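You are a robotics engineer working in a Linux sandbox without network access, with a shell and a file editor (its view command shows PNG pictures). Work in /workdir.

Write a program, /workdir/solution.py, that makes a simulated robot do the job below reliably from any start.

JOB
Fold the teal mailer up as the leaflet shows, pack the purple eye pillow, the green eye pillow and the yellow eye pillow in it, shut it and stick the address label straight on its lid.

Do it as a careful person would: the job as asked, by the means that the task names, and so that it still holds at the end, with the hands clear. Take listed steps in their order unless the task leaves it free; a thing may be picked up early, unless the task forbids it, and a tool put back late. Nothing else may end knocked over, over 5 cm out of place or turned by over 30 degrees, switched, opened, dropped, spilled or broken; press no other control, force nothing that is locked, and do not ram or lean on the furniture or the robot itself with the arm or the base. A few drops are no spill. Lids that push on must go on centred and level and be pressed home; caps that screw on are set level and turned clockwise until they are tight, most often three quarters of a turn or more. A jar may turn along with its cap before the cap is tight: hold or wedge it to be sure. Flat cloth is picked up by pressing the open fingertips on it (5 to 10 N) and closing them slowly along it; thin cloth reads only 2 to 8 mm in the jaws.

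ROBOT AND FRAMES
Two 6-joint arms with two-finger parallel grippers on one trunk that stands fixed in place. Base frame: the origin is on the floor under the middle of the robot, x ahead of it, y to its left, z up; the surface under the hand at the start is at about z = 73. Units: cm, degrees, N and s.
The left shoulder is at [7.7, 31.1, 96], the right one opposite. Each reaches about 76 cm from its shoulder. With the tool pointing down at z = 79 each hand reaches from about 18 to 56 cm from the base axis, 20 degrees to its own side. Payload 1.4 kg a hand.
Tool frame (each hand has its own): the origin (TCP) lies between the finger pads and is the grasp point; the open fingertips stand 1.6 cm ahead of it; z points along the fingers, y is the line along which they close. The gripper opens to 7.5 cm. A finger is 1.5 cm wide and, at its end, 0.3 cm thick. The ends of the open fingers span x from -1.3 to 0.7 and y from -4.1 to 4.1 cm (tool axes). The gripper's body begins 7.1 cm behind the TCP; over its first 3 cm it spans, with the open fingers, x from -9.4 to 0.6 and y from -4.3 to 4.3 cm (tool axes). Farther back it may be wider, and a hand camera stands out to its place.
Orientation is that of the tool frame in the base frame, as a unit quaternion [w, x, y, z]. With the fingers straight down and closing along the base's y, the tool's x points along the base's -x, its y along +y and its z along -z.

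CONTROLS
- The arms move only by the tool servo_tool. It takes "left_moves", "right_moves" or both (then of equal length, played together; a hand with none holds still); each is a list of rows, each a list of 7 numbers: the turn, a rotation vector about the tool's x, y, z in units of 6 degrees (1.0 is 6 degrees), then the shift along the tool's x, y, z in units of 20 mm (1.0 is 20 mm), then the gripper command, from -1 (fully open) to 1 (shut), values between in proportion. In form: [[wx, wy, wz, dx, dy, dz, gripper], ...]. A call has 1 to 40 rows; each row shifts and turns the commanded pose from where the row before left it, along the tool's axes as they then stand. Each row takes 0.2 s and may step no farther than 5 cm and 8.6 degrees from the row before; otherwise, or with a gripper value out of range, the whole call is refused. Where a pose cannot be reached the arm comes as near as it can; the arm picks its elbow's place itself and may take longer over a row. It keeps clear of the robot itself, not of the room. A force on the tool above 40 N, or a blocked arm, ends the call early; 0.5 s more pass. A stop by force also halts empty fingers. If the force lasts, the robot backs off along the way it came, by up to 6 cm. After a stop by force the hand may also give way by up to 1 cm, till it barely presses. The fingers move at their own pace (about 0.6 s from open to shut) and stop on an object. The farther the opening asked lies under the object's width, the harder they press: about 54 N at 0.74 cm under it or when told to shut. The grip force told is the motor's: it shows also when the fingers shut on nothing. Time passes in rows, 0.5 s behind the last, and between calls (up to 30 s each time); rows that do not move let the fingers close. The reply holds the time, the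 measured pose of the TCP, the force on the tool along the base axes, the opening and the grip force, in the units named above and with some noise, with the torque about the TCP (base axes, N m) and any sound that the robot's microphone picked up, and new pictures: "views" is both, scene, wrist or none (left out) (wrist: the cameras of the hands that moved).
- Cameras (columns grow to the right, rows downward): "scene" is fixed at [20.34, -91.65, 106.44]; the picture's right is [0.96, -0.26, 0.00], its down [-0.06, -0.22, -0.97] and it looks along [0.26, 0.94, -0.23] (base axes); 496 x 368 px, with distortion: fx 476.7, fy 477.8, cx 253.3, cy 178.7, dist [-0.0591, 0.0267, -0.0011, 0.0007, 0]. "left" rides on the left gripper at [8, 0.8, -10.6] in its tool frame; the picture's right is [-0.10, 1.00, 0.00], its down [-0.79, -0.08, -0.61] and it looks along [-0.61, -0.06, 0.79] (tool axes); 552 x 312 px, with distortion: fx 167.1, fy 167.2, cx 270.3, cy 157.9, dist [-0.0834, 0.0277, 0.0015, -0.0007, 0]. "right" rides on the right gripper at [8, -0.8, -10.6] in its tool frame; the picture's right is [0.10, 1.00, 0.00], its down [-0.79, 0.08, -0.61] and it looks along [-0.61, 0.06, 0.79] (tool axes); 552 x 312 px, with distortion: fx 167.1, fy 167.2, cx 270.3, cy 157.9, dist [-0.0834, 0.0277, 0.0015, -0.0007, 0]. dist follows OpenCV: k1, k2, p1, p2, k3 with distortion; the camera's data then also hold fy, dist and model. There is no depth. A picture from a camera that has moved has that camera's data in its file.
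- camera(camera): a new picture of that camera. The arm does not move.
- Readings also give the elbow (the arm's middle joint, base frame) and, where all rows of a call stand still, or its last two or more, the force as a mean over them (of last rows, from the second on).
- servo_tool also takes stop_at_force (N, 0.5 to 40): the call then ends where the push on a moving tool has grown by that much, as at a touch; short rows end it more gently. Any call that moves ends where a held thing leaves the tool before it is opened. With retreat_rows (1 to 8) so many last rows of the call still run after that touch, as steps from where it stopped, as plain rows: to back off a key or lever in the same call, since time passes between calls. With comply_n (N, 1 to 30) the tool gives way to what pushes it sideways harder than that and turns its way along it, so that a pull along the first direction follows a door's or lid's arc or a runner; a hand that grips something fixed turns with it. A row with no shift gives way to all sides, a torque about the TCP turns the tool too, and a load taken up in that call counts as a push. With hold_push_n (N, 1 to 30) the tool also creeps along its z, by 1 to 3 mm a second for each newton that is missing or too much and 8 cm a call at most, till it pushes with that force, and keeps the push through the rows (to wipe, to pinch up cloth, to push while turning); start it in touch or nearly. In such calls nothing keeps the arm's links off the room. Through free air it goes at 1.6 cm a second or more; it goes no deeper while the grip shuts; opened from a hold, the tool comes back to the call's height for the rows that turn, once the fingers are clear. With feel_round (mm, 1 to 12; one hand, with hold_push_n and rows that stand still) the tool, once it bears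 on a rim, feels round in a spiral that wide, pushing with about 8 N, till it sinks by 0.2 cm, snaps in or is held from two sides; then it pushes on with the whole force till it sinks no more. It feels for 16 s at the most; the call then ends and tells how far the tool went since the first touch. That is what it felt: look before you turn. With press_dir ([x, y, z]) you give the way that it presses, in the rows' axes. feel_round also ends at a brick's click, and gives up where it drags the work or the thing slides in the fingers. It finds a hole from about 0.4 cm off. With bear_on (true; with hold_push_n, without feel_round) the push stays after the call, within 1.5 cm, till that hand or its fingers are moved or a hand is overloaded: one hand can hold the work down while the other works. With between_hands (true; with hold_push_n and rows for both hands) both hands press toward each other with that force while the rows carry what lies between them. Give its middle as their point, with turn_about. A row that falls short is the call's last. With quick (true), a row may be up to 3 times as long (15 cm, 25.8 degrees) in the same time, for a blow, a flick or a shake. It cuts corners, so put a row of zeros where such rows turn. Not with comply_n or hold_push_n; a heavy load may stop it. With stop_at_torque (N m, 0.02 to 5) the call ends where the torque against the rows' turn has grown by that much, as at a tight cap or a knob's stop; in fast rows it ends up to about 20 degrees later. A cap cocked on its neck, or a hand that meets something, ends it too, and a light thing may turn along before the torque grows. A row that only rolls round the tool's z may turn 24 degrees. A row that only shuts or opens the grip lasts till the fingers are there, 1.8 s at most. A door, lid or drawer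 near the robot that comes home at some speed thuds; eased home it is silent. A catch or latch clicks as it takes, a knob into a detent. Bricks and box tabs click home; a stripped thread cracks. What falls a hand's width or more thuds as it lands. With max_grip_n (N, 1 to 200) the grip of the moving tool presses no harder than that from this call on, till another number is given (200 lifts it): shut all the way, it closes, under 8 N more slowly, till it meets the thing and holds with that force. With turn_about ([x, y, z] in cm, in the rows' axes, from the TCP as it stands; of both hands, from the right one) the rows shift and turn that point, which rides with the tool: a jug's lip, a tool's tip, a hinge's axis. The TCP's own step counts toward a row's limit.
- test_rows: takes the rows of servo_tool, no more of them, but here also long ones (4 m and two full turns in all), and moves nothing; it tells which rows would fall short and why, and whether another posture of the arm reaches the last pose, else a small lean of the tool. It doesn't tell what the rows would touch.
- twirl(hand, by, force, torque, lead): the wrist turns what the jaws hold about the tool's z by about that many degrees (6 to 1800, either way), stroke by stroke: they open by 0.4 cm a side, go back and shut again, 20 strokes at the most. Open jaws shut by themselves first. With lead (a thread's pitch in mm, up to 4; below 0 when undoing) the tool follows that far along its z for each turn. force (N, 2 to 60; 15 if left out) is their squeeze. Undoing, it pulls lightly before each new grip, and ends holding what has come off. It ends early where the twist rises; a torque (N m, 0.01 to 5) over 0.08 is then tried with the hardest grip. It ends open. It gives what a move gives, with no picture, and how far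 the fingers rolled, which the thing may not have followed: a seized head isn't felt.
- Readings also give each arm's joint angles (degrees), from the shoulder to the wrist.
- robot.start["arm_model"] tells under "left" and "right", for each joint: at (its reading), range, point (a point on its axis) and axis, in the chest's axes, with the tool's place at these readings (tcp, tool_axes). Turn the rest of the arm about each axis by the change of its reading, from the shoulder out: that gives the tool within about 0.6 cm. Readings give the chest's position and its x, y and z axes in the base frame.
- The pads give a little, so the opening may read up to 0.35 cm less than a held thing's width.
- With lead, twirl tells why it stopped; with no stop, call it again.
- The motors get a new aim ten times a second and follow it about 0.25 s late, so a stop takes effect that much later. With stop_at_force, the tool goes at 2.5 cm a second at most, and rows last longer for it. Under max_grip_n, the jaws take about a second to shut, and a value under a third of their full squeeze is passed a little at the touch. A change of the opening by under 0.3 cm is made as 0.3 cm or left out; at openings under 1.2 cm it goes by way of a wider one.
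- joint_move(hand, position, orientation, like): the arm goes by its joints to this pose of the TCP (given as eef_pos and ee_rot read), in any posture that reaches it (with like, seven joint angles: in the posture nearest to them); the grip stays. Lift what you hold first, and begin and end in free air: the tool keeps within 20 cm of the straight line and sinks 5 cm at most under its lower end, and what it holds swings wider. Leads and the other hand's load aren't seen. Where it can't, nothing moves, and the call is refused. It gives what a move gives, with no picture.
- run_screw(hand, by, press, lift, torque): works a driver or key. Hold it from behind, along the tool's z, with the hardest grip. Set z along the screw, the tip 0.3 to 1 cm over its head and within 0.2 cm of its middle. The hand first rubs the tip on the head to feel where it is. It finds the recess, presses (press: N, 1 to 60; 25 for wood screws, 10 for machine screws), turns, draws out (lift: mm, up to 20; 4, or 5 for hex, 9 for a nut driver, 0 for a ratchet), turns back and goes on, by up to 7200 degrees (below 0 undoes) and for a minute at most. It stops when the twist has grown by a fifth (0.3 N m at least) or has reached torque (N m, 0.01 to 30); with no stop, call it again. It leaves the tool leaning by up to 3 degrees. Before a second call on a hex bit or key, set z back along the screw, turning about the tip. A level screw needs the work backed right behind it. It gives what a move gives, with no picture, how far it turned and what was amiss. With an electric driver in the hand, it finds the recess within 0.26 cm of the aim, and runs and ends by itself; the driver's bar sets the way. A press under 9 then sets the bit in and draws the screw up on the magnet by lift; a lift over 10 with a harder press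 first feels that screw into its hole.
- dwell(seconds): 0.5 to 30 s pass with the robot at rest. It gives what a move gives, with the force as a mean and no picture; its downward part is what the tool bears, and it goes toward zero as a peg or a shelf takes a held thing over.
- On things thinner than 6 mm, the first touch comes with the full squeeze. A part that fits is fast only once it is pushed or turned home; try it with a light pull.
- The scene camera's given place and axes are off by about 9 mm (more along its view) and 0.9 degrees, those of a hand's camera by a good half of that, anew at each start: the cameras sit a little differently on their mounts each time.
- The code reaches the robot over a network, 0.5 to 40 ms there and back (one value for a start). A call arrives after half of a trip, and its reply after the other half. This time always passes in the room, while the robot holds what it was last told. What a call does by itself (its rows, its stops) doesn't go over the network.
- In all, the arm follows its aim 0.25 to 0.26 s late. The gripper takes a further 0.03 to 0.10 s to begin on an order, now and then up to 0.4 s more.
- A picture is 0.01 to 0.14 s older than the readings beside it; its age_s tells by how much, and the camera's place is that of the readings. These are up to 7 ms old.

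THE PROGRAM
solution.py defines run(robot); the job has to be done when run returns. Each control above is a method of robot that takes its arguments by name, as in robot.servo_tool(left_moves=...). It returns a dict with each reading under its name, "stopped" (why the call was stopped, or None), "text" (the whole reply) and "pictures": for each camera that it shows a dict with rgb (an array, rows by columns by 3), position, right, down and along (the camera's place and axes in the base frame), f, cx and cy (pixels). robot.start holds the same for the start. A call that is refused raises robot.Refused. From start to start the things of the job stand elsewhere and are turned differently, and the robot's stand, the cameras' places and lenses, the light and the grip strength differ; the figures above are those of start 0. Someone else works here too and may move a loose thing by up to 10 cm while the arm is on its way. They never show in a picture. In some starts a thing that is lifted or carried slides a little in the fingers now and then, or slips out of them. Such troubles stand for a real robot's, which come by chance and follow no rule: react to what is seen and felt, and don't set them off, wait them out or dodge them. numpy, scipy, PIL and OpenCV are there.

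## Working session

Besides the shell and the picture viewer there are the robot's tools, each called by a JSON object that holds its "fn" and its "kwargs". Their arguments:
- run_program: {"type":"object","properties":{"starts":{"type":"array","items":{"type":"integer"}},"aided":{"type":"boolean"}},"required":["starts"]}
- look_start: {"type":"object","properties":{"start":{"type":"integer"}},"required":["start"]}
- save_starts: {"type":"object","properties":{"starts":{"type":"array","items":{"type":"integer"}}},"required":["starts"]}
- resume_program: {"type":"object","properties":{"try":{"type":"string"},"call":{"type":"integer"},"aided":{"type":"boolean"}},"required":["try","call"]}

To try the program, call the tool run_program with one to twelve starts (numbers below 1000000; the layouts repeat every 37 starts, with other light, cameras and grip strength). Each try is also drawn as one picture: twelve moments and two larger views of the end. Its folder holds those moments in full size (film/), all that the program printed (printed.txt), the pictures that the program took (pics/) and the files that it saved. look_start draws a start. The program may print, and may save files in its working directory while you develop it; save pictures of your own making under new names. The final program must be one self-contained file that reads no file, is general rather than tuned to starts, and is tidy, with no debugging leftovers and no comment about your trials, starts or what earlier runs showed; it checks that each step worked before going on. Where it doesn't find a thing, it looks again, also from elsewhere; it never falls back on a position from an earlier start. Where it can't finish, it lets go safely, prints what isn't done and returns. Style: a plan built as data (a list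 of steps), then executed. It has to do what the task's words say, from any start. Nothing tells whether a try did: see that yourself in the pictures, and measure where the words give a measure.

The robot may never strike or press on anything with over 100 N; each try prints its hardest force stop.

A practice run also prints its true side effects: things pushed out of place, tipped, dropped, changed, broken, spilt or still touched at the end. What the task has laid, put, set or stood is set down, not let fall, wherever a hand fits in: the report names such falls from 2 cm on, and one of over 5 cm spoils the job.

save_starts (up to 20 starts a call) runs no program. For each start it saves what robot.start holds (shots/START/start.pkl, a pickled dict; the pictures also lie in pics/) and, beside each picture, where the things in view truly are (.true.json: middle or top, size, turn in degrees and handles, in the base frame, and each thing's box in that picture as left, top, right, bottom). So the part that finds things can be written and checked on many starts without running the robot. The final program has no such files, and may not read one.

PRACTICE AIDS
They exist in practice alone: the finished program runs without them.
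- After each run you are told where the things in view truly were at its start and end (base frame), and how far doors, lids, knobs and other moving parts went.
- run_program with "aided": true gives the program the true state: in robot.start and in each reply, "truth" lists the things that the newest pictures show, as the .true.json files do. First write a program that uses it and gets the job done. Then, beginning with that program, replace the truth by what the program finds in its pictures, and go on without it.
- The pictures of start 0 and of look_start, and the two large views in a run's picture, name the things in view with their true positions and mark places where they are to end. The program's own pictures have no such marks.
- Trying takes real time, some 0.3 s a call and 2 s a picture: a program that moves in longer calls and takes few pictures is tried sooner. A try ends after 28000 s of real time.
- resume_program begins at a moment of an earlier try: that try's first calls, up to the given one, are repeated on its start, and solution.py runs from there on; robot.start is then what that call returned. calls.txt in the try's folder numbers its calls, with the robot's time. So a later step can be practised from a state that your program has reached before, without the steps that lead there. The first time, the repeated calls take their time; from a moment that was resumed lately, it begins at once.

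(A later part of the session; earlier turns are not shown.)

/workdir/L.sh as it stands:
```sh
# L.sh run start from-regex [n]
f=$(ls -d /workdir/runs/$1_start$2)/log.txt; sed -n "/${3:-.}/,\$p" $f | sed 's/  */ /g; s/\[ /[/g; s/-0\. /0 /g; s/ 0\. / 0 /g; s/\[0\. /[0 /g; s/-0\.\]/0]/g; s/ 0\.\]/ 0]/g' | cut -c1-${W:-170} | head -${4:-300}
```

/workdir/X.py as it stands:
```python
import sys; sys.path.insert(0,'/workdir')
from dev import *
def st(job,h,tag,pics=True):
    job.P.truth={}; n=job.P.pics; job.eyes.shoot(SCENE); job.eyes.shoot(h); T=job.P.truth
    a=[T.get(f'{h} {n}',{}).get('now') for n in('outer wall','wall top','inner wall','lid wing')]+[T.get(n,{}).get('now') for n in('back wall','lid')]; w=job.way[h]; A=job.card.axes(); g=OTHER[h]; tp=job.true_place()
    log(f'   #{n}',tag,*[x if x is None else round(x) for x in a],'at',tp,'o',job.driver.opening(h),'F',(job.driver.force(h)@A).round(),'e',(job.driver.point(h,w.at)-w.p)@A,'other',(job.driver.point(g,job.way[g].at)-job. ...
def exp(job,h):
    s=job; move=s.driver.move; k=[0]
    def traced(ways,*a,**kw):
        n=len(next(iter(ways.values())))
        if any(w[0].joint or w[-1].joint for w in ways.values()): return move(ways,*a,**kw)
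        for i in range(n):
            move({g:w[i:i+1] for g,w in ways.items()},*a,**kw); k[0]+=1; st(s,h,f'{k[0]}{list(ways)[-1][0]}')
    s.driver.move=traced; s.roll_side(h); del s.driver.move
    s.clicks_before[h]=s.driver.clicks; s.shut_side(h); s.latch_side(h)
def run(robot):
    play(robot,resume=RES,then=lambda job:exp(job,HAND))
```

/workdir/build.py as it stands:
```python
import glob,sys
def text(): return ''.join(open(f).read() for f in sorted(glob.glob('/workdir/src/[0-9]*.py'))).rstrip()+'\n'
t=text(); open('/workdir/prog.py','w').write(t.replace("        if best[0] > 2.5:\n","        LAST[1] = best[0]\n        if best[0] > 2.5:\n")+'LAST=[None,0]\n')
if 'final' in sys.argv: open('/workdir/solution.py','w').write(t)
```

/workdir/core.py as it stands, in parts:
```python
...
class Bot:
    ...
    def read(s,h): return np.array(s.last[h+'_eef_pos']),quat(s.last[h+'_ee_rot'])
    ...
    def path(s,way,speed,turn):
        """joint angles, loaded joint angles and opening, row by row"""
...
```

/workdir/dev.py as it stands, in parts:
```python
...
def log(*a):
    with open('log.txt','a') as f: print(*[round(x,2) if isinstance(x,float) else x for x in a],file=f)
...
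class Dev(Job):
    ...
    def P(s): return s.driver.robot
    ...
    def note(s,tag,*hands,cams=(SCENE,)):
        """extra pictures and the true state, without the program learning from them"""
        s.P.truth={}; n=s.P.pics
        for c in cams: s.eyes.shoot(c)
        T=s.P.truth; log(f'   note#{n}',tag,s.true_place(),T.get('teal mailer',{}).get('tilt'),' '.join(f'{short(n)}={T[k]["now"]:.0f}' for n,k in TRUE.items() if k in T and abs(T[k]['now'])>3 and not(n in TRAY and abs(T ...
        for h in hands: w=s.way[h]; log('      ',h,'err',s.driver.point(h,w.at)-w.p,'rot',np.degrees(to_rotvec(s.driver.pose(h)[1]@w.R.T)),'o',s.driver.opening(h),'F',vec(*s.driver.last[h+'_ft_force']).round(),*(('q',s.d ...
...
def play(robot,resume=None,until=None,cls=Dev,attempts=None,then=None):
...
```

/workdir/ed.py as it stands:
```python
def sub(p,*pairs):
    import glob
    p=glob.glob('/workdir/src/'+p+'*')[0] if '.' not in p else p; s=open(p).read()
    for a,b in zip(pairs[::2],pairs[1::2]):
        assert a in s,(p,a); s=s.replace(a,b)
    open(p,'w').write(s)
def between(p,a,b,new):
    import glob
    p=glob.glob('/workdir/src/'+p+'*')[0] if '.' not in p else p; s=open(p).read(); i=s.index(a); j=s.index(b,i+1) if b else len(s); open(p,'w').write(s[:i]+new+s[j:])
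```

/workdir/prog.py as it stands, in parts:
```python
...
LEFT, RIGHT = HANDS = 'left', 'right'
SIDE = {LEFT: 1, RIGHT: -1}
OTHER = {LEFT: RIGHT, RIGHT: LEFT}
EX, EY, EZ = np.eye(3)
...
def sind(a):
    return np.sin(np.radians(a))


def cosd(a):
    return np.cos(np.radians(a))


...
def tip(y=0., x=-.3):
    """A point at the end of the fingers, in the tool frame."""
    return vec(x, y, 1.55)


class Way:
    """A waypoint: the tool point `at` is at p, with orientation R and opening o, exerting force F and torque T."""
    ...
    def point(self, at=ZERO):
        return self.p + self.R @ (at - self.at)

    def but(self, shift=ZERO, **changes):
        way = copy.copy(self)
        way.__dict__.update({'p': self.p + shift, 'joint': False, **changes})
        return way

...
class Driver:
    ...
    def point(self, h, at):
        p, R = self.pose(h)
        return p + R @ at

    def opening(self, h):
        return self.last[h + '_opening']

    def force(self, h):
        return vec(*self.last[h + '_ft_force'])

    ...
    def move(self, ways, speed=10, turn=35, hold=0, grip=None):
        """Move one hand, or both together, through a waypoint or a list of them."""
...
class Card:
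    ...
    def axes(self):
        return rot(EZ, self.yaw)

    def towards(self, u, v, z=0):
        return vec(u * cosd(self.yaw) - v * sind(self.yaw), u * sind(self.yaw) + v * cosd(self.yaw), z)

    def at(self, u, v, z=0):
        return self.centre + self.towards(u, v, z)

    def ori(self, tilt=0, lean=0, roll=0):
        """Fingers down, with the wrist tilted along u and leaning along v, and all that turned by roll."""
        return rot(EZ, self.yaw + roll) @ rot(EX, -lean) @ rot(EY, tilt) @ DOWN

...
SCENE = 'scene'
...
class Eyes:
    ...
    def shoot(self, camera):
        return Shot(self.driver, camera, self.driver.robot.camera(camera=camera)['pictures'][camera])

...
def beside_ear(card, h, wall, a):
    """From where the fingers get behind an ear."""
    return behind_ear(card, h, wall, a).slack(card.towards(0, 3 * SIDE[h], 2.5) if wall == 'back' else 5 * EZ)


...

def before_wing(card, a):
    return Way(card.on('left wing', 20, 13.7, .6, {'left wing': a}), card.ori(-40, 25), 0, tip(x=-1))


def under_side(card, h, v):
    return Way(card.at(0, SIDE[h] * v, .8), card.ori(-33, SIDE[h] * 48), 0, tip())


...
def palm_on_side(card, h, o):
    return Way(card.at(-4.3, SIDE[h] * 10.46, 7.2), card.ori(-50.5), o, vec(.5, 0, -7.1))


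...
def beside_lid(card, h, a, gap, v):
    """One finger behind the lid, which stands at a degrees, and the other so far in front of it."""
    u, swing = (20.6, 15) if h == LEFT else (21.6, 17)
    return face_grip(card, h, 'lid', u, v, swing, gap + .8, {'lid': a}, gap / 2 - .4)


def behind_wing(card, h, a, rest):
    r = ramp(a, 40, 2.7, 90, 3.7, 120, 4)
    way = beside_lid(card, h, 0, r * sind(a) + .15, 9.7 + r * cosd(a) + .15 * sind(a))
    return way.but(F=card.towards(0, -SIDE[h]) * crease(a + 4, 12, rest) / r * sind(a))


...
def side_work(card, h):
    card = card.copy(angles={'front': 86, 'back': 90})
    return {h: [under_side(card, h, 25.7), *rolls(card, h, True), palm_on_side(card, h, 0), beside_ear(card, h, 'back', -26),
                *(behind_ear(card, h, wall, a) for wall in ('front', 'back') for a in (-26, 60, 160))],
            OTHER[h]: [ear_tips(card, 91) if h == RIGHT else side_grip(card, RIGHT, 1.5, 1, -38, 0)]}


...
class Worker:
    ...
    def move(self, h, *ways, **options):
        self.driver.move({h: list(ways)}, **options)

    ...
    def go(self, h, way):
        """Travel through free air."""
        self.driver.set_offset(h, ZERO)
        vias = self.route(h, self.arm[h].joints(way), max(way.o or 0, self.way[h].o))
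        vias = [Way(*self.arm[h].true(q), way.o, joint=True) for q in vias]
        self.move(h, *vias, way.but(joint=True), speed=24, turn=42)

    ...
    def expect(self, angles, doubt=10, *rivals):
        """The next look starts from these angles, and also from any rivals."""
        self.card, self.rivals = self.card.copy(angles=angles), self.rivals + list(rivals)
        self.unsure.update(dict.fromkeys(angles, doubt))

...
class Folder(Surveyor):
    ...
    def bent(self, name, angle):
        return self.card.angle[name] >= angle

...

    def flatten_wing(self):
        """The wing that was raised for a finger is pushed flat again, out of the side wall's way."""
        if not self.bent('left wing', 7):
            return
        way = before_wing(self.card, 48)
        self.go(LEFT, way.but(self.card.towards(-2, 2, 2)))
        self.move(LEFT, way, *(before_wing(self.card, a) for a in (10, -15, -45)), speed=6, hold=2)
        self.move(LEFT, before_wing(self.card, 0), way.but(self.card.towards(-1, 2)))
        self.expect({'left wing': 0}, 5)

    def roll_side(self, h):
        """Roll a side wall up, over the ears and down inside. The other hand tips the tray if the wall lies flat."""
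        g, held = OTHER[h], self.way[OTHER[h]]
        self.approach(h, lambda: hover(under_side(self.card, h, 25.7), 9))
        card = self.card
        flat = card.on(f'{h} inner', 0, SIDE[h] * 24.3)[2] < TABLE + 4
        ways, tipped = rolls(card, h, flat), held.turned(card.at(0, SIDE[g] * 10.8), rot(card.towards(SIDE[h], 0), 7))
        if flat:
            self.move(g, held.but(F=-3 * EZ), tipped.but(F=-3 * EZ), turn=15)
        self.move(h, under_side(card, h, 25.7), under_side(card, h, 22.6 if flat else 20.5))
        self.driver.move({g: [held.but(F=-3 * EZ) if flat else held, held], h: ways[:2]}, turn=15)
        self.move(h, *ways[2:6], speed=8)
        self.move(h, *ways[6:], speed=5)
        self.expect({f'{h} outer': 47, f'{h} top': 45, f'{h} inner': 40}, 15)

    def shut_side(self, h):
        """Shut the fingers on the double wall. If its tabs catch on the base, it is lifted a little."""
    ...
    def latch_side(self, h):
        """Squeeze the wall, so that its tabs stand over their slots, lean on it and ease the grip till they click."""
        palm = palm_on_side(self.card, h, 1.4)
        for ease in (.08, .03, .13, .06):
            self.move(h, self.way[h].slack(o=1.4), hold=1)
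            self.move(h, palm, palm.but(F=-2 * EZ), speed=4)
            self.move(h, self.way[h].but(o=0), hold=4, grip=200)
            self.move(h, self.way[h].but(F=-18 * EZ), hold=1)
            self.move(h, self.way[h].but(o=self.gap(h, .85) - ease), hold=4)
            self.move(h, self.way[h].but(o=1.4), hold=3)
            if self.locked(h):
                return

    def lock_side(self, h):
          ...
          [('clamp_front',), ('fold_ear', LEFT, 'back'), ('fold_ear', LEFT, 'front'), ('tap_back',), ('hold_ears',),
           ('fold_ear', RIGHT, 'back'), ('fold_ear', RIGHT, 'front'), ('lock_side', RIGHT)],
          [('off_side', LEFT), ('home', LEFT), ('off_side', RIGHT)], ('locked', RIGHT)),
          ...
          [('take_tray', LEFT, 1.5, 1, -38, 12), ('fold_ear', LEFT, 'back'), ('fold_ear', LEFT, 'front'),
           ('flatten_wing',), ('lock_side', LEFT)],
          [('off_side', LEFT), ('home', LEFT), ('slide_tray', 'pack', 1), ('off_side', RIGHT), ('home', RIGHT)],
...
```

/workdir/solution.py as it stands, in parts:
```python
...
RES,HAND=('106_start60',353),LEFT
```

```bash
cd /workdir; cat src/8c*; sh L.sh 106 41 '11\.0 ' 40
```

```text
# ---------------------------------------------------------------- packing, shutting and labelling

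class Job(Folder):
    def __init__(self, robot):
        super().__init__(robot)
        self.packed = []

    def pack(self, colour):
        """Lay a pillow on top of those in the tray, by way of a handier place if need be."""
        for _ in range(4):
            if colour in self.packed:
                return
            self.inspect(LEFT)
            if self.transfer(colour, [stacked(self.card, len(self.packed))], 20):
                self.see_pillow(colour)
                u, v, _ = (self.blocks[colour].centre - self.card.centre) @ self.card.axes()
                self.require(abs(u) < 4 and abs(v) < 5, f'the {colour} pillow is not in the tray')
                self.packed.append(colour)
                del self.blocks[colour]
                return
            spots = [spot for _, spot in self.parking(colour, balls_round(self.card.cloud(), 6))]
            self.transfer(colour, spots[:12:2], 55) or self.drag(colour)
        raise Trouble(f'the {colour} pillow cannot be gripped')

    def fold_tuck(self):
        if self.bent('tuck', 40):
            return
        self.approach(LEFT, lambda: tuck_grip(self.card, 0, 3, 12))
        a = max(self.card.angle['tuck'], 0)
        self.move(LEFT, tuck_grip(self.card, a, 3, 12), tuck_grip(self.card, a, 3))
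        self.driver.settle(LEFT, .2)
        self.move(LEFT, tuck_grip(self.card, a).slack(), hold=4, grip=200)
        self.require_grip(LEFT, 'tuck flap')
        self.move(LEFT, *(tuck_grip(self.card, b) for b in np.linspace(a, 104, 8)[1:]), turn=25, hold=2)
        self.move(LEFT, tuck_grip(self.card, 85), tuck_grip(self.card, 70), tuck_grip(self.card, 52).slack())
        self.move(LEFT, tuck_grip(self.card, 52, 2.5), tuck_grip(self.card, 52, 2.5, 13))
        self.check(LEFT, {'tuck': 51}, 38, doubt=6)

    def start_wing(self, h):
        """Bend a wing so far that a finger can go on to push it from outside."""
        name = f'{h} wing'
        if self.bent(name, 30):
            return
        self.approach(h, lambda: wing_grip(self.card, h, max(self.card.angle[name], 3), 3.5, 17.5))
        a = max(self.card.angle[name], 3)
        self.move(h, wing_grip(self.card, h, a, 3.5))
        self.move(h, wing_grip(self.card, h, a).slack(), hold=4, grip=20)
        self.require_grip(h, 'wing')
        self.move(h, *(wing_grip(self.card, h, b) for b in np.linspace(15, 78, 5)), turn=25, hold=2)
        self.move(h, wing_grip(self.card, h, 37).slack())
        self.move(h, wing_grip(self.card, h, 37, 2.5), wing_grip(self.card, h, 37, 2.5, 17), grip=200)
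        self.expect({name: 38}, 6)

    def fold_wing(self, h):
        """Push a wing flat against the lid and take both between the fingers, while the other hand bears the push."""
        g, held = OTHER[h], self.way[OTHER[h]]
        self.approach(h, lambda: beside_lid(self.card, h, 0, 1.7, 16.5))
        ways = [behind_wing(self.card, h, a, 37) for a in (37, 48, 60, 75, 90, 105, 120, 135, 150, 160)]
        bearing = [held.but(F=held.F - way.F, T=held.T - np.cross(way.p - held.p, way.F) / 100) for way in ways]
        self.driver.move({h: ways, g: bearing}, speed=5)
        self.driver.move({h: lid_grip(self.card, h, 0, 0), g: held}, hold=4)
        self.move(h, lid_grip(self.card, h, 0, 1.6 * (h == LEFT)), grip=200)
        self.expect({f'{h} wing': 172}, 2)
        self.require_grip(h, 'lid and its wing', .75, .35)

    def off_wing(self, h, a, gap):
        self.move(h, beside_lid(self.card, h, a, 2.1, 6.7), hold=1)
        self.move(h, beside_lid(self.card, h, a, gap, 9.2), beside_lid(self.card, h, a, gap, 15), speed=5)
        self.expect({f'{h} wing': 98})

    def crease_lid(self):
        """Bend the lid forward, and slide the box to its last site on the way back."""
        self.move(LEFT, *(lid_grip(self.card, LEFT, a) for a in (0, 10, 20, 30, 45, 58)), turn=20, hold=2)
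        self.require_grip(LEFT, 'lid and its wing', .75, .35)
        self.card = self.card.copy(self.sites['shut'])
        self.move(LEFT, lid_grip(self.card, LEFT, 37, .3), lid_grip(self.card, LEFT, 29, 0), speed=6, turn=20)
        self.off_wing(LEFT, 29, 3.4)
        self.check(LEFT, {'lid': 28}, 18, doubt=5)

    def bend_tuck(self):
        """The right hand pinches the tuck flap towards the lid, against the left hand behind the box."""
        def together(*stages, speed):
            ways = [straddle(card, *stage) for stage in stages]
            stops = [stop.but(F=-card.towards(1, 0) * max(way.F @ card.towards(1, 0) - .3, 0)) for way in ways]
            self.driver.move({LEFT: stops, RIGHT: ways}, speed=speed)

        def over():
            return straddle(self.card, self.card.angle['lid'], self.card.angle['tuck'], 3.9, -20, 7.5).slack(3 * EZ)

        self.go(LEFT, backstop(self.card).but(self.card.towards(1.5, 0, 1)))
        self.approach(RIGHT, over)
        card, stop, a = self.card, backstop(self.card), self.card.angle['lid']
        self.move(LEFT, stop)
        self.move(RIGHT, over().but(-2.4 * EZ))
        for h in HANDS:
            self.driver.settle(h)
        together((max(a, 42), 56, 3.9, -20, 7.5), (max(a, 50), 62, 3.9, -20, 7.5), (55, 72, 3.8, -20, 7.5), speed=5)
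        together((56, 85, 3.7, -22), (56, 100, 3.6, -24), (56, 117, 3.5, -24), speed=4)
        self.driver.move({LEFT: stop, RIGHT: self.way[RIGHT].slack(F=-1.5 * EZ)}, hold=2)
        self.expect({'lid': 53, 'tuck': 114}, 6, {'lid': a, 'tuck': 52})

    def lower_lid(self):
        """Turn the pinched lid down until the tuck flap has gone in behind the front wall."""
        for _ in range(5):
            self.require(self.look(RIGHT), 'the mailer is not in sight')
            self.require_bent('tuck', 102, 140)
            a = self.card.angle['lid']
            if a >= 70:
                return
            step, way = min(74 - a, 12), self.way[RIGHT]
            self.move(RIGHT, way.turned(self.card.at(6.65, 0, 6.66), rot(self.card.towards(0, -1), step)), speed=4,
                      hold=2)
            self.expect({'lid': a + .8 * step, 'tuck': self.card.angle['tuck']}, 4)
        raise Trouble('the lid does not go down')

    def press_lid(self):
        """The front finger lets the tuck flap go and the rear one pushes the lid home."""
        card, way = self.card, self.way[RIGHT]
        side, hinge = -np.sign(way.at[1]), card.at(6.65, 0, 6.66)
        way = way.but(p=way.point(tip(side * way.o / 2)), o=6, at=tip(3 * side), F=-4 * EZ)
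        self.move(RIGHT, way, hold=2)
        for a, tilt, push in ((80, -22, 4), (90, -5, 5)):
            p = way.turned(hinge, rot(card.towards(0, -1), a - card.angle['lid'])).p
            self.move(RIGHT, way.but(p=p, R=straddle(card, a, 90, 3, tilt).R, F=-push * EZ), speed=4)
        self.move(RIGHT, self.way[RIGHT].but(F=-15 * EZ), hold=3)
        self.lift(RIGHT, 8 * EZ)
        self.lift(LEFT, card.towards(1, 3, 7))
        self.expect({'tuck': 90, 'left wing': 90, 'right wing': 90}, 3, {'lid': 50, 'tuck': 55})
        self.check(RIGHT, {'lid': 90}, 64, doubt=8)

    def press_home(self):
        self.approach(RIGHT, lambda: on_label(self.card, -5, -15).but(6 * EZ))
        way = on_label(self.card.copy(angles={'lid': 90}), -5, -15)
        self.move(RIGHT, way.but(F=-4 * EZ), way.but(F=-18 * EZ), speed=4, hold=3)
        self.lift(RIGHT, 9 * EZ)
        self.check(RIGHT, {'lid': 90}, 82, doubt=8)

    def see_label(self):
        """Look closely at the label on its feeder; tells whether it still lies where it was thought to."""
        before = self.blocks['label']
        now = find_label(self.views(RIGHT), before.centre, 15) or self.seek('label')
        self.blocks.update(label=now, feeder=feeder_under(now))
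        return norm(now.centre - before.centre) < 1.5 and abs(now.yaw - before.yaw) < 8

    def take_label(self):
        def make(hold):
            label = self.blocks['label']
            return [label_grip(label, hold, 3).but(label.R @ shift) for shift in (vec(-5, 0, 2), ZERO)]

        def margin(hold):
            ways = *make(hold), laying(self.card, hold, 33, 3), laying(self.card, hold, 6)
            return min(8, *(Arm.margin(self.arm[RIGHT].solve(way.point(), way.R)) for way in ways))

        for _ in range(4):
            hold = max(map(label_hold, (0, 15, -15, 30, -30)), key=margin)
            self.go(RIGHT, make(hold)[0])
            if self.see_label():
                break
        (far, way), label = make(hold), self.blocks['label']
        self.move(RIGHT, far.but(-2 * EZ), way)
        self.driver.settle(RIGHT)
        self.move(RIGHT, way.but(o=0), hold=4, grip=20)
        self.move(RIGHT, way.but(label.R @ vec(-.5, 0, 2), o=0), speed=3)
        self.move(RIGHT, way.but(label.R @ vec(-2, 0, 7), o=0), speed=6)
        self.held[RIGHT] = hold
        if not self.see_hold():
            self.go(RIGHT, far.but(3 * EZ, o=0))
            if find_label(self.views(RIGHT), label.centre, 5):
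                del self.held[RIGHT]
                raise Trouble('the label has stayed on its feeder')

    def watch(self, point, axes):
        choice, _ = self.choose(LEFT, lambda *choice: [watching(point, axes, *choice)], (0, -8, -16, -24),
                                (0, -45, -90, 45, -135))
        self.go(LEFT, watching(point, axes, *choice))

    def see_hold(self):
        """Look how the label sits in the fingers, in which it may have slid; tells whether it was seen there."""
        self.go(RIGHT, showing(self.card))
        swing, along, across = self.held[RIGHT]
        p, R = self.driver.point(RIGHT, tip()), self.driver.pose(RIGHT)[1]
        axes = frame(-R[:, 1], x=R[:, 2]) @ rot(EY, 5)
        centre = p - axes @ rot(EZ, -swing) @ vec(along, across, 0)
        self.watch(centre, axes)
        label = find_label(self.views(LEFT), centre, 8, axes)
        seen = label and norm(label.centre - centre) < 4.5 and abs(label.yaw + swing) < 40
        if seen:
            self.held[RIGHT] = -label.yaw, *((p - label.centre) @ axes @ label.R)[:2]
        return seen

    def lay_label(self):
        """The far end goes on first, and the left hand pins it while the right one lets go."""
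        if RIGHT not in self.held:
            return
        self.approach(RIGHT, lambda: laying(self.card, self.held[RIGHT], 33, 3))
        card, hold = self.card, self.held[RIGHT]
        self.move(RIGHT, laying(card, hold, 33, 1.5))
        self.driver.settle(RIGHT)
        self.move(RIGHT, *(laying(card, hold, a) for a in (33, 25, 15, 6)), speed=3)
        self.tap_label(2.8)
        opened = self.way[RIGHT].but(.5 * EZ, o=1.4)
        del self.held[RIGHT]
        self.move(RIGHT, opened, hold=2)
        self.move(RIGHT, opened.but(card.towards(-5, 0, .5)), speed=3, grip=200)
        self.lift(RIGHT, card.towards(-2, -8, 6))
        self.home(RIGHT)
        self.lift(LEFT, 2 * EZ)

    def tap_label(self, u):
        tilts, _ = self.choose(LEFT, lambda *tilts: [on_label(self.card, u, *tilts)], (0, 15, -15), (20, 0, 40),
                               (-30, -60, -90, 60))
        way = on_label(self.card, u, *tilts)
        self.go(LEFT, way.but(3 * EZ))
        self.move(LEFT, way.but(EZ), way, way.but(F=-8 * EZ))

    def press_label(self):
        for u in (0, -3):
            self.tap_label(u)
            self.lift(LEFT, 3 * EZ)

    def check_label(self):
        self.watch(on_lid(self.card, 0), self.card.axes())
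        self.check(LEFT, {'lid': 90}, 82, doubt=4)
        label = find_label(self.views(LEFT), on_lid(self.card, 0), 10, self.card.axes())
        self.require(label, 'the label is not to be seen on the lid')
        self.require(abs(label.yaw) < 8 and norm(label.centre - on_lid(self.card, 0)) < 2.5, 'the label is askew')

[419] t=641 11.0 home left
[420] t=645 11.1 take_tray lid
 look#127 r 398/35 [41.9 4.1 3.4] err [0 0 0.1] 
 gaps [0.85, 0.85]
[428] t=654 11.2 fold_tuck
 look#129 l 292/22 [47.7 0.2 0.8] err [-0.1 0.1 -0.4] front=90(98) Ri=97(90) off [0.4 0.2 0.2]
 look#131 l 328/31 [47.8 0.3 0.5] err [-0.1 0.1 0.2] tuck=47(53) Ri=97(90) 
 gaps [0.22]
[439] t=673 11.3 start_wing left
 look#133 l 330/22 [47.8 0.1 1.3] err [-0.1 0 1. ] Ri=97(90) off [-0.3 0.1 0 ]
 gaps [0.22]
[447] t=691 11.4 fold_wing left
 look#135 l 242/31 [47.9 0.2 0.6] err [-0.1 0.2 0.3] Lw=38 Ri=97(90) off [-0.3 0 0.1]
 gaps [0.63]
[453] t=701 11.5 off_side right
[456] t=704 11.6 start_wing right
 look#137 r 452/10 [47.9 0.1 1.4] tuck=47(52) Lw=172 Ri=97(90) 
 gaps [0.26]
[464] t=721 11.7 fold_wing right
 look#139 r 346/18 [48. 0 1.9] tuck=47(52) Lw=172 Ri=97(90) Rw=38 off [-0.2 0.1 -0.1]
 gaps [0.59]
[470] t=730 11.8 off_wing right
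[472] t=734 11.9 crease_lid
 look#141 l 335/50 [46.8 0.4 12. ] lid=27 tuck=47(52) Lw=104 Ri=97(90) Rw=94(100) 
 gaps [0.63]
[478] t=744 12.0 bend_tuck
 look#143 r 345/28 [46.9 0.5 12.4] err [-0.1 0.1 0.1] lid=27 tuck=47(52) Lw=104 Ri=97(90) Rw=94(101) 
[491] t=765 12.1 lower_lid
 look#145 r 300/24 [47.1 0.5 13.3] err [-0.1 0 0. ] lid=52 tuck=112 Lw=103 Ri=97(90) Rw=94(101) 
 look#147 r 297/8 [47.1 0.5 13.6] err [-0.1 0 0.3] lid=66 tuck=110 Lw=103 Ri=97(90) Rw=94(101) 
 look#149 r 316/3 [47.1 0.6 13.4] err [-0.1 0.1 0.1] lid=74 tuck=109 Lw=103 Ri=97(90) Rw=94(101) 
[499] t=769 12.2 press_lid
 look#151 r 391/5 [46.8 0 15.4] lid=91(87) tuck=89 Lw=103(90) Ri=97(90) Rw=94(90) 
[507] t=779 13.0 press_home
 look#153 r 525/6 [46.8 0 15.4] lid=91 tuck=89 Lw=103(90) Ri=97(90) 
 look#155 r 488/6 [46.8 0 15.5] lid=91 tuck=89 Lw=103(90) Ri=97(90) 
[514] t=789 13.1 home left
[515] t=792 14.0 take_label
 label#157 True [52.2 -34.8 80.5] 35 err [0.2 0.7 0 ] 3
 MOVED address label [52.5, -35.7, 80.5] [46.1, -1.7, 86.3]
```

```bash
cd /workdir; cat > /tmp/e.py <<'E'
from ed import *
between('7a','def before_wing','def under_side','''def before_wing(card, h, u):
    return Way(card.at(u, SIDE[h] * 13.4, 13.5), card.ori(-40, SIDE[h] * 25), 0, tip(x=-1))


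''')
between('8b','    def flatten_wing','    def roll_side','''    def clear_wing(self, h):
        """Bend a wing, and the lid with it, a little backwards: else the side wall catches on its edge."""
        if self.bent(f'{h} outer', 20):
            return
        way = before_wing(self.card, h, 3)
        self.go(h, way.but(self.card.towards(-2, SIDE[h], 2)))
        self.move(h, way, before_wing(self.card, h, 11.2), speed=7, hold=2)
        self.move(h, way)
        self.expect({f'{h} wing': -3, 'lid': -6}, 4)

''')
sub('9_',"('fold_ear', RIGHT, 'front'), ('lock_side', RIGHT)]","('fold_ear', RIGHT, 'front'), ('clear_wing', RIGHT), ('lock_side', RIGHT)]","('flatten_wing',)","('clear_wing', LEFT)")
sub('7a',"    way = beside_lid(card, h, 0, r * sind(a)","    way = beside_lid(card, h, card.angle['lid'], r * sind(a)",
"palm_on_side(card, h, 0), beside_ear(card, h, 'back', -26),\n","palm_on_side(card, h, 0),\n                before_wing(card, h, 11.2), beside_ear(card, h, 'back', -26),\n")
sub('8c',"beside_lid(self.card, h, 0, 1.7, 16.5))","beside_lid(self.card, h, self.card.angle['lid'], 1.7, 16.5))","self.expect({f'{h} wing': 172}, 2)","self.expect({f'{h} wing': 172, 'lid': 0}, 2)")
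s=open('X.py').read()
s=s.replace("    s=job; move","    s=job; st(s,h,'before'); s.clear_wing(h); st(s,h,'cleared'); s.note('x',cams=(SCENE,*HANDS)); move").replace("s.driver.move=traced; s.roll_side(h); del s.driver.move\n    s.clicks_before[h]=s.driver.clicks; s.shut_side(h); s.latch_side(h)","s.lock_side(h)")
open('X.py','w').write(s)
E
PYTHONPATH=. python3 /tmp/e.py; python3 build.py; (cat X.py; echo "RES,HAND=('106_start50',257),RIGHT") > solution.py
```

```text
(no output)
```

{"fn": "resume_program", "kwargs": {"try": "106_start50", "call": 257, "aided": true}}

```text
start 50: the program crashed; ended at 583 s after 137 calls; force stops 0; side effects: order box left front ear is still touched; order box left back ear is still touched; picture: runs/113_start50/film.png
truly, at the start (base frame, cm): teal mailer middle [37.0, -2.6, 73.1], turned -97.0 degrees; eye pillow middle [27.6, 24.1, 73.9], turned -179.0 degrees; teal mailer inside top [37.4, -2.7, 73.3], turned -97.0 degrees; eye pillow middle [56.9, 20.0, 73.9], turned 16.0 degrees; eye pillow middle [44.4, 24.1, 73.9], turned 70.0 degrees; address label middle [45.3, -45.7, 80.5], turned -53.0 degrees; teal mailer right outer wall middle [35.3, -16.6, 73.1], turned to 0.0 degrees (shut 90.0, open 0.0); teal mailer right front ear middle [25.7, -14.8, 73.1], turned to -0.0 degrees (shut 90.0, open 0.0); teal mailer front wall middle [27.2, -1.4, 73.1], turned to 0.0 degrees (shut 90.0, open 0.0); teal mailer right wall top middle [34.9, -20.2, 73.1], turned to 0.0 degrees (shut 90.0, open 0.0); foam insert middle [36.7, 43.5, 75.3], turned -89.0 degrees; teal mailer right inner wall middle [34.4, -23.7, 73.1], turned to 0.0 degrees (shut 90.0, open 0.0); teal mailer right back ear middle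 [45.1, -17.2, 73.1], turned to 0.0 degrees (shut 90.0, open 0.0); teal mailer back wall middle [46.8, -3.8, 73.1], turned to -0.0 degrees (shut 90.0, open 0.0); gift tray middle [36.7, 62.0, 75.1], turned -90.0 degrees; teal mailer left front ear middle [28.9, 11.9, 73.1], turned to -0.0 degrees (shut 90.0, open 0.0)
truly, at the end (base frame, cm): teal mailer middle [40.9, 1.2, 73.1], turned -86.0 degrees; eye pillow middle [35.6, 33.3, 73.9], turned 178.0 degrees; eye pillow middle [52.9, 31.1, 73.9], turned 10.0 degrees; eye pillow middle [44.2, 33.1, 73.9], turned 1.0 degrees; address label middle [45.3, -45.7, 80.5], turned -53.0 degrees; teal mailer left outer wall middle [39.8, 15.2, 73.2], turned to 0.2 degrees (shut 90.0, open 0.0); teal mailer left back ear middle [43.6, 12.0, 76.2], turned to 87.4 degrees (shut 90.0, open 0.0); teal mailer left front ear middle [36.2, 11.5, 76.4], turned to 86.9 degrees (shut 90.0, open 0.0); teal mailer left wall top middle [39.5, 18.8, 73.2], turned to 0.0 degrees (shut 90.0, open 0.0); teal mailer right inner wall middle [41.8, -10.5, 79.7], turned to 73.2 degrees (shut 90.0, open 0.0); teal mailer right wall top middle [42.0, -13.6, 78.6], turned to 41.4 degrees (shut 90.0, open 0.0); teal mailer right lid wing middle [48.5, -10.4, 86.3], turned to -6.1 degrees (shut 90.0, open 0.0); teal mailer right front ear middle [37.9, -9.8, 76.4], turned to 86.7 degrees (shut 90.0, open 0.0); teal mailer left inner wall middle [39.3, 22.3, 73.2], turned to -0.1 degrees (shut 90.0, open 0.0); teal mailer right outer wall middle [41.9, -11.6, 75.7], turned to 51.8 degrees (shut 90.0, open 0.0); teal mailer front wall middle [34.1, 0.6, 76.4], turned to 86.5 degrees (shut 90.0, open 0.0)
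truly, parts that move: teal mailer right outer wall turns from 90 (shut) to 0 (open) degrees: 0 at the start, 0 to 90.5 on the way, 51.8 at the end; teal mailer right front ear turns from 90 (shut) to 0 (open) degrees: -0 at the start, -0 to 90.1 on the way, 86.7 at the end; teal mailer front wall turns from 90 (shut) to 0 (open) degrees: 0 at the start, 0 to 86.9 on the way, 86.5 at the end; teal mailer right wall top turns from 90 (shut) to 0 (open) degrees: 0 at the start, 0 to 71.9 on the way, 41.4 at the end; teal mailer right inner wall turns from 90 (shut) to 0 (open) degrees: 0 at the start, 0 to 123.6 on the way, 73.2 at the end; teal mailer right back ear turns from 90 (shut) to 0 (open) degrees: 0 at the start, 0 to 91.9 on the way, 89.6 at the end; teal mailer back wall turns from 90 (shut) to 0 (open) degrees: -0 at the start, -0 to 92 on the way, 91.3 at the end; teal mailer left front ear turns from 90 (shut) to 0 (open) degrees: -0 at the start, -0 to 87.8 on the way, 86.9 at the end
Traceback (most recent call last):
  File "solution.py", line 16, in run
    play(robot,resume=RES,then=lambda job:exp(job,HAND))
    ~~~~^^^^^^^^^^^^^^^^^^^^^^^^^^^^^^^^^^^^^^^^^^^^^^^^
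  File "/workdir/dev.py", line 120, in play
    if then: return then(job)
                    ~~~~^^^^^
  File "solution.py", line 16, in <lambda>
    play(robot,resume=RES,then=lambda job:exp(job,HAND))
                                          ~~~^^^^^^^^^^
  File "solution.py", line 14, in exp
    s.lock_side(h)
    ~~~~~~~~~~~^^^
  File "/workdir/prog.py", line 2056, in lock_side
    raise Trouble(f'the {h} side wall does not lock')
prog.Trouble: the right side wall does not lock
```

```bash
cd /workdir; sh L.sh 113 50 ; (cat X.py; echo "RES,HAND=('106_start60',353),LEFT") > solution.py
```

```text
 #0 before None None None -1 None 3 at [39.1 0.5 1.5] o 0.0 F [-1. 0 0] e [-0.2 -0.3 -0.2] other [-1.2 0.5 -0.8]
 #2 cleared None None None -6 92 None at [39.5 0.5 3.5] o 0.0 F [2. 0 0] e [0 -0.2 0 ] other [-1.2 0.6 -0.8]
 note#4 x [39.5 0.5 3.5] 0 front=87 back=92 Rfe=87 Rbe=86 Rw=-6
 look#7 r 220/24 [39.4 0.5 3.1] err [-0.1 0.1 0.6] front=87(82) back=92 Lfe=88 Lbe=88 Lw=12 
 note#9 rolled [40.1 1.2 5.5] 0 back=91 Ro=90 Rt=65 Ri=47 Rw=-6
 right err [1.6 0.8 2.4] rot [2.5 -4.4 -0.1] o 3.26 F [-1. -2. 10.]
 shut [0.86, 0.86]
 latch [0.83, 0.85, 0.85, 0.85]
 note#11 latched [40.1 1.1 4.5] 0 back=91 Lfe=87 Ro=90 Rt=71 Ri=104 Rw=-6
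 right err [-0.4 0.2 -0.3] rot [0.1 -0.1 1. ] o 1.48 F [1. 0 17.]
 look#13 r 212/19 [40. 1. 5.] err [-0.1 -0.1 0.6] front=86(75) back=91 Lfe=87 Lbe=87(92) Lw=12 Ro=51 Ri=70(56) 
 look#15 r 202/15 [40. 1. 5.] err [-0.1 0 0.6] front=86(73) back=91 Lfe=87 Lbe=87(92) Lw=12 Ro=51 Ri=70(57) 
 note#17 rolled [40. 1.1 4.5] 0 front=86 Lfe=87 Ro=88 Rt=37 Ri=111 Rw=-6
 right err [-0.8 -0.2 -0.2] rot [-0.8 1.3 0.8] o 3.26 F [-3. -2. 4.]
 shut [0.85, 0.85]
 latch [0.83, 0.85, 0.83, 0.86]
 note#19 latched [40.1 1.1 4.5] 0 back=91 Lfe=87 Ro=90 Rt=70 Ri=104 Rw=-6
 right err [-0.3 -0.1 -0.2] rot [-0.5 0.1 0.3] o 1.39 F [0 1. 16.]
 look#21 r 182/16 [40.1 1.1 4.9] err [0 0 0.4] front=86(72) back=91 Lfe=87 Lbe=87(92) Lw=12 Ro=52 Ri=73(57) 
 note#23 rolled [40.1 1.1 4.5] 0 front=86 Lfe=87 Ro=88 Rt=46 Ri=105 Rw=-6
 right err [-1. -0.3 -0.6] rot [-1. 1.4 0.8] o 3.2 F [0 0 1.]
 shut [0.85, 0.85]
 latch [0.83, 0.85, 0.88, 0.85]
 note#25 latched [40.2 1.2 4.5] 0 back=91 Lfe=87 Ro=90 Rt=71 Ri=102 Rw=-6
 right err [-0.3 0 -0.2] rot [-0.5 0.4 0.4] o 1.48 F [-2. -1. 18.]
```

{"fn": "resume_program", "kwargs": {"try": "106_start60", "call": 353, "aided": true}}

```text
start 60: the program ran to its end; ended at 608 s after 77 calls; force stops 1, the hardest at 40 N; side effects: order box right side is still touched; order box right inner is still touched; order box right roll is still touched; picture: runs/114_start60/film.png
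truly, at the start (base frame, cm): teal mailer middle [43.5, -7.7, 73.1], turned -117.0 degrees; eye pillow middle [37.7, 26.5, 73.9], turned -89.0 degrees; teal mailer inside top [43.9, -7.9, 73.3], turned -117.0 degrees; eye pillow middle [63.2, 25.2, 73.9], turned 35.0 degrees; eye pillow middle [64.9, 11.2, 73.9], turned 134.0 degrees; address label middle [61.7, -40.8, 80.5], turned -109.0 degrees; teal mailer left front ear middle [40.9, 8.8, 73.1], turned to -0.0 degrees (shut 90.0, open 0.0); tear bar middle [38.5, -73.0, 75.4], turned -90.0 degrees; guide rod middle [43.4, -73.0, 75.0], turned -90.0 degrees; teal mailer front wall middle [34.7, -3.3, 73.1], turned to 0.0 degrees (shut 90.0, open 0.0); bar holder middle [40.7, -73.0, 74.0], turned -90.0 degrees; teal mailer left outer wall middle [49.9, 4.9, 73.1], turned to 0.0 degrees (shut 90.0, open 0.0); teal mailer left wall top middle [51.5, 8.1, 73.1], turned to 0.0 degrees (shut 90.0, open 0.0); teal mailer left inner wall middle [53.1, 11.3, 73.1], turned to 0.0 degrees (shut 90.0, open 0.0); teal mailer right inner wall middle [34.0, -26.6, 73.1], turned to 0.0 degrees (shut 90.0, open 0.0); cheek plate middle [56.7, -69.6, 76.4], turned -90.0 degrees
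truly, at the end (base frame, cm): teal mailer middle [40.1, -10.5, 73.2], turned -96.0 degrees; eye pillow middle [34.1, 26.9, 73.9], turned 180.0 degrees; eye pillow middle [63.2, 25.2, 73.9], turned 35.0 degrees; eye pillow middle [42.8, 27.1, 73.9], turned -172.0 degrees; address label middle [61.7, -40.8, 80.5], turned -109.0 degrees; teal mailer left outer wall middle [41.2, 0.3, 76.5], turned to 89.6 degrees (shut 90.0, open 0.0); teal mailer right outer wall middle [39.0, -21.3, 76.5], turned to 90.0 degrees (shut 90.0, open 0.0); teal mailer left wall top middle [41.1, -0.1, 79.7], turned to 88.8 degrees (shut 90.0, open 0.0); teal mailer left front ear middle [37.4, 0.3, 76.4], turned to 89.6 degrees (shut 90.0, open 0.0); teal mailer right front ear middle [35.3, -20.6, 76.4], turned to 89.6 degrees (shut 90.0, open 0.0); teal mailer left lid wing middle [48.0, 0.9, 86.4], turned to -3.5 degrees (shut 90.0, open 0.0); teal mailer back wall middle [46.8, -11.2, 76.6], turned to 88.3 degrees (shut 90.0, open 0.0); teal mailer front wall middle [33.4, -9.9, 76.4], turned to 88.3 degrees (shut 90.0, open 0.0); teal mailer right lid wing middle [45.4, -23.2, 86.5], turned to -0.9 degrees (shut 90.0, open 0.0); teal mailer lid middle [46.6, -11.2, 86.3], turned to 3.4 degrees (shut 90.0, open 0.0); teal mailer tuck flap middle [46.2, -11.1, 95.7], turned to 0.1 degrees (shut 90.0, open 0.0)
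truly, parts that move: teal mailer left front ear turns from 90 (shut) to 0 (open) degrees: -0 at the start, -0 to 90 on the way, 89.6 at the end; teal mailer front wall turns from 90 (shut) to 0 (open) degrees: 0 at the start, 0 to 88.3 on the way, 88.3 at the end; teal mailer left outer wall turns from 90 (shut) to 0 (open) degrees: 0 at the start, 0 to 90.4 on the way, 89.6 at the end; teal mailer left wall top turns from 90 (shut) to 0 (open) degrees: 0 at the start, 0 to 99.6 on the way, 88.8 at the end; teal mailer left inner wall turns from 90 (shut) to 0 (open) degrees: 0 at the start, -0.1 to 112.1 on the way, 90.5 at the end; teal mailer right inner wall turns from 90 (shut) to 0 (open) degrees: 0 at the start, 0 to 90 on the way, 89.5 at the end; teal mailer right outer wall turns from 90 (shut) to 0 (open) degrees: 89.7 at the start, 89.6 to 90.3 on the way, 90 at the end; teal mailer right back ear turns from 90 (shut) to 0 (open) degrees: 89.6 at the start, 89.6 to 89.9 on the way, 89.9 at the end
```

```bash
cd /workdir; sh L.sh 114 60
```

```text
 #0 before None None None 8 89 None at [39.6 -9.2 -0.4] o 0.0 F [1. 0 0] e [0 -0.1 0.1] other [-0.1 -0.3 0 ]
 #2 cleared None None None -4 88 None at [39.7 -9.2 -1.4] o 0.0 F [1. -1. -1.] e [0 0 -0.1] other [-0.1 -0.3 0 ]
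 note#4 x [39.7 -9.2 -1.4] 1 front=88 back=88 Lbe=82 Lw=-4 Ro=90 Rt=90 Ri=90
 look#7 l 239/25 [39.6 -9.5 -1.7] err [-0.1 -0.3 -0.3] front=88(92) back=88 Ro=90(110) 
 note#9 rolled [40. -9.6 -2.4] 0 front=88 back=88 Lt=100 Li=36 Lw=-4 Ro=90 Rt=91 Ri=90
 left err [0.2 -0.5 0.8] rot [-0.4 -0.7 -0.4] o 3.2 F [-1. 1. 4.]
 shut [1.58, 1.21]
 STOP stopped in row 2 (left hand): the force on the tool passed its limit a of 4
 look#11 l 229/23 [40.3 -9.9 -3.6] err [-0.2 -0.1 -0.2] lid=3 Lw=-4 Ro=90(109) 
 look#13 l 211/27 [40.3 -10. -3.9] err [-0.2 -0.2 -0.4] lid=3 Lw=-4 Ro=90(109) 
 note#15 rolled [40.5 -9.9 -3.4] 1 front=86 back=87 Lt=69 Li=86 Lw=-4 Ro=90 Rt=91 Ri=89
 left err [-0.9 0.1 -0.7] rot [1.1 1.7 -0.8] o 2.99 F [-1. 1. 1.]
 shut [0.86, 0.86]
 !! heard: click, click
 latch [0.88, 0.85, 0.86, 0.85]
 note#17 latched [41. -10.2 -5.4] 1 front=88 back=88 lid=3 Lw=-4 Ro=90 Rt=91 Ri=90
 left err [-0.5 -0.1 -0.3] rot [0.3 -0.1 -0.8] o 1.4 F [-2. -1. 16.]
```

```bash
cd /workdir; cat > X.py <<'E'
import sys; sys.path.insert(0,'/workdir')
from dev import *
def st(job,h,tag):
    job.P.truth={}; n=job.P.pics; job.eyes.shoot(SCENE); T=job.P.truth
    if f'{h} inner wall' not in T or f'{h} wall top' not in T: job.eyes.shoot(h)
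    a=[T.get(f'{h} {n}',{}).get('now') for n in('outer wall','wall top','inner wall')]; w=job.way[h]; A=job.card.axes(); g=OTHER[h]
    tab=-(6.53*cosd(a[0])+.68*cosd(a[0]+a[1])+6.6*cosd(sum(a))) if None not in a else None
    log(f' #{n}',tag,*a,'tab',tab and float(tab),'b/f',*[T.get(n,{}).get('now') for n in('back wall','front wall')],'o',job.driver.opening(h),'g',job.driver.last[h+'_grip_force'],'F',(job.driver.force(h)@A).round(),'e',(job.driver.point(h,w.at)-w.p)@A,'oth',(job.driver.force(g)@A).round())
def exp(job,h):
    s=job; move=s.driver.move; k=[0]; s.clear_wing(h)
    def traced(ways,*a,**kw):
        move(ways,*a,**kw); k[0]+=1
        if k[0]>SKIP: st(s,h,f'{k[0]}')
    s.clicks_before[h]=s.driver.clicks; s.driver.move=traced
    with contextlib.suppress(Trouble): s.roll_side(h); s.shut_side(h); s.latch_side(h)
def run(robot):
    play(robot,resume=RES,then=lambda job:exp(job,HAND))
SKIP=4
E
cat > /tmp/e.py <<'E'
from ed import *
sub('8b',"""        self.move(h, *ways[6:], speed=5)
""","""        self.move(h, *ways[6:8], speed=5)
        self.move(g, held.but(F=-3 * EZ))
        self.move(h, *ways[8:], speed=5)
""")
sub('8b',"for ease in (.08, .03, .13, .06)","for ease in (.08, .03)")
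E
PYTHONPATH=. python3 /tmp/e.py; python3 build.py; (cat X.py; echo "RES,HAND=('106_start50',257),RIGHT") > solution.py
```

```text
(no output)
```

{"fn": "resume_program", "kwargs": {"try": "106_start50", "call": 257, "aided": true}}

```text
start 50: the program ran to its end; ended at 437 s after 47 calls; force stops 0; side effects: order box left front ear is still touched; order box left back ear is still touched; order box right side is still touched; order box right inner is still touched; order box right roll is still touched; picture: runs/115_start50/film.png
truly, at the start (base frame, cm): teal mailer middle [37.0, -2.6, 73.1], turned -97.0 degrees; eye pillow middle [27.6, 24.1, 73.9], turned -179.0 degrees; teal mailer inside top [37.4, -2.7, 73.3], turned -97.0 degrees; eye pillow middle [56.9, 20.0, 73.9], turned 16.0 degrees; eye pillow middle [44.4, 24.1, 73.9], turned 70.0 degrees; address label middle [45.3, -45.7, 80.5], turned -53.0 degrees; teal mailer right outer wall middle [35.3, -16.6, 73.1], turned to 0.0 degrees (shut 90.0, open 0.0); teal mailer right front ear middle [25.7, -14.8, 73.1], turned to -0.0 degrees (shut 90.0, open 0.0); teal mailer front wall middle [27.2, -1.4, 73.1], turned to 0.0 degrees (shut 90.0, open 0.0); teal mailer right wall top middle [34.9, -20.2, 73.1], turned to 0.0 degrees (shut 90.0, open 0.0); foam insert middle [36.7, 43.5, 75.3], turned -89.0 degrees; teal mailer right inner wall middle [34.4, -23.7, 73.1], turned to 0.0 degrees (shut 90.0, open 0.0); teal mailer right back ear middle [45.1, -17.2, 73.1], turned to 0.0 degrees (shut 90.0, open 0.0); teal mailer back wall middle [46.8, -3.8, 73.1], turned to -0.0 degrees (shut 90.0, open 0.0); gift tray middle [36.7, 62.0, 75.1], turned -90.0 degrees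; teal mailer left front ear middle [28.9, 11.9, 73.1], turned to -0.0 degrees (shut 90.0, open 0.0)
truly, at the end (base frame, cm): teal mailer middle [40.6, 0.7, 73.1], turned -87.0 degrees; eye pillow middle [35.6, 33.3, 73.9], turned 178.0 degrees; eye pillow middle [52.9, 31.1, 73.9], turned 10.0 degrees; eye pillow middle [44.2, 33.1, 73.9], turned 1.0 degrees; address label middle [45.3, -45.7, 80.5], turned -53.0 degrees; teal mailer right inner wall middle [41.0, -9.1, 76.7], turned to 101.3 degrees (shut 90.0, open 0.0); teal mailer right outer wall middle [41.1, -10.1, 76.4], turned to 89.5 degrees (shut 90.0, open 0.0); teal mailer right wall top middle [41.1, -9.8, 79.8], turned to 72.2 degrees (shut 90.0, open 0.0); teal mailer left outer wall middle [39.9, 14.8, 73.2], turned to 0.3 degrees (shut 90.0, open 0.0); teal mailer left back ear middle [43.6, 11.5, 76.2], turned to 87.8 degrees (shut 90.0, open 0.0); teal mailer left front ear middle [36.2, 11.2, 76.5], turned to 87.4 degrees (shut 90.0, open 0.0); teal mailer right front ear middle [37.2, -10.0, 76.5], turned to 89.5 degrees (shut 90.0, open 0.0); teal mailer left wall top middle [39.7, 18.4, 73.2], turned to 0.1 degrees (shut 90.0, open 0.0); teal mailer left inner wall middle [39.5, 21.9, 73.2], turned to -0.1 degrees (shut 90.0, open 0.0); teal mailer right lid wing middle [47.9, -11.0, 86.3], turned to -6.6 degrees (shut 90.0, open 0.0); teal mailer back wall middle [47.1, 1.0, 76.4], turned to 91.3 degrees (shut 90.0, open 0.0)
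truly, parts that move: teal mailer right outer wall turns from 90 (shut) to 0 (open) degrees: 0 at the start, 0 to 90.4 on the way, 89.5 at the end; teal mailer right front ear turns from 90 (shut) to 0 (open) degrees: -0 at the start, -0 to 90.1 on the way, 89.5 at the end; teal mailer front wall turns from 90 (shut) to 0 (open) degrees: 0 at the start, 0 to 86.9 on the way, 86.8 at the end; teal mailer right wall top turns from 90 (shut) to 0 (open) degrees: 0 at the start, 0 to 72.2 on the way, 72.2 at the end; teal mailer right inner wall turns from 90 (shut) to 0 (open) degrees: 0 at the start, 0 to 114.8 on the way, 101.3 at the end; teal mailer right back ear turns from 90 (shut) to 0 (open) degrees: 0 at the start, 0 to 91.9 on the way, 90 at the end; teal mailer back wall turns from 90 (shut) to 0 (open) degrees: -0 at the start, -0 to 92 on the way, 91.3 at the end; teal mailer left front ear turns from 90 (shut) to 0 (open) degrees: -0 at the start, -0 to 87.8 on the way, 87.4 at the end
```

```bash
cd /workdir; sh L.sh 115 50
```

```text
 look#0 r 220/25 [39.4 0.6 3.1] err [-0.1 0.1 0.6] front=87(83) back=92 Lfe=88 Lbe=88 Lw=12 
 #2 5 85.0 5.3 4.4 tab -0.02 b/f None None o 6.5 g 0.1 F [0 -1. 2.] e [-0.4 -0.3 -0.5] oth [-1. 0 12.]
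 #3 6 90.4 52.1 15.8 tab 6.72 b/f None None o 5.94 g 0.1 F [-3. -9. 7.] e [1.1 -2.1 0.2] oth [-3. 1. 17.]
 #4 7 90.4 53.5 15.7 tab 6.78 b/f None None o 5.96 g 0.0 F [-1. -9. 6.] e [1.1 -2.1 0.2] oth [-2. 3. 8.]
 #5 8 90.4 65.7 52.3 tab 6.47 b/f None None o 3.24 g 0.9 F [0 -2. 6.] e [1.6 0.7 2.2] oth [-4. 3. 11.]
 note#6 rolled [40.1 1.2 5.5] 0 back=91 Ro=90 Rt=66 Ri=52 Rw=-7
 right err [1.6 0.8 2.2] rot [2.1 -4.3 0 ] o 3.24 F [0 -2. 6.]
 #8 9 90.2 65.0 114.8 tab 0.64 b/f 91.3 None o 0.86 g 36.7 F [1. 0 3.] e [1.2 0.4 1.3] oth [1. 1. 3.]
 shut [0.86, 0.86]
 #9 10 89.2 60.1 105.7 tab 2.2 b/f 91.3 None o 1.39 g 2.2 F [1. 1. 1.] e [1.2 0.5 1.3] oth [0 1. 4.]
 #10 11 89.8 60.5 112.7 tab 1.37 b/f 91.3 None o 1.39 g 0.4 F [0 0 2.] e [0.4 0.2 0.5] oth [-1. 0 3.]
 #11 12 90.0 67.9 112.1 tab 0.63 b/f 91.3 None o 0.85 g 58.2 F [1. 1. 3.] e [0.4 0.1 0.4] oth [0 0 2.]
 #12 13 90.0 68.2 111.8 tab 0.63 b/f 91.3 None o 0.85 g 58.6 F [0 1. 17.] e [0.2 0 0.2] oth [0 1. 2.]
 #13 14 90.0 68.2 111.7 tab 0.64 b/f 91.3 None o 0.92 g 10.1 F [0 0 14.] e [0.2 0 0.1] oth [0 1. 2.]
 #14 15 89.5 72.0 101.5 tab 1.39 b/f 91.3 None o 1.48 g 4.5 F [1. 1. 13.] e [-0.1 0 -0.3] oth [0 1. 2.]
 #15 16 89.5 71.6 102.3 tab 1.34 b/f 91.3 None o 1.42 g 0.2 F [1. 2. 0] e [-0.1 0.3 -0.1] oth [-2. 0 5.]
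 #16 17 89.5 71.5 102.4 tab 1.34 b/f 91.3 None o 1.42 g 0.7 F [2. 2. 3.] e [0 0.1 -0.1] oth [-1. 0 4.]
 #17 18 90.0 69.5 110.6 tab 0.63 b/f 91.3 None o 0.85 g 58.9 F [1. 2. 2.] e [-0.1 0 0 ] oth [-1. 1. 3.]
 #18 19 90.0 69.7 110.4 tab 0.63 b/f 91.3 None o 0.85 g 58.9 F [1. 2. 14.] e [-0.2 -0.1 -0.2] oth [0 0 2.]
 #19 20 90.0 69.7 110.4 tab 0.63 b/f 91.3 None o 0.85 g 59.8 F [0 1. 16.] e [-0.2 -0.1 -0.2] oth [0 1. 2.]
 #20 21 89.5 72.2 101.3 tab 1.39 b/f 91.3 None o 1.44 g 8.2 F [-1. -2. 17.] e [-0.3 0 -0.3] oth [1. 0 2.]
 latch [0.85, 0.85]
 note#21 latched [39.9 0.7 3.5] 0 back=91 Ro=90 Rt=72 Ri=101 Rw=-7
 right err [-0.3 0 -0.3] rot [-0.4 -0.2 0.8] o 1.44 F [-1. -2. 17.]
```

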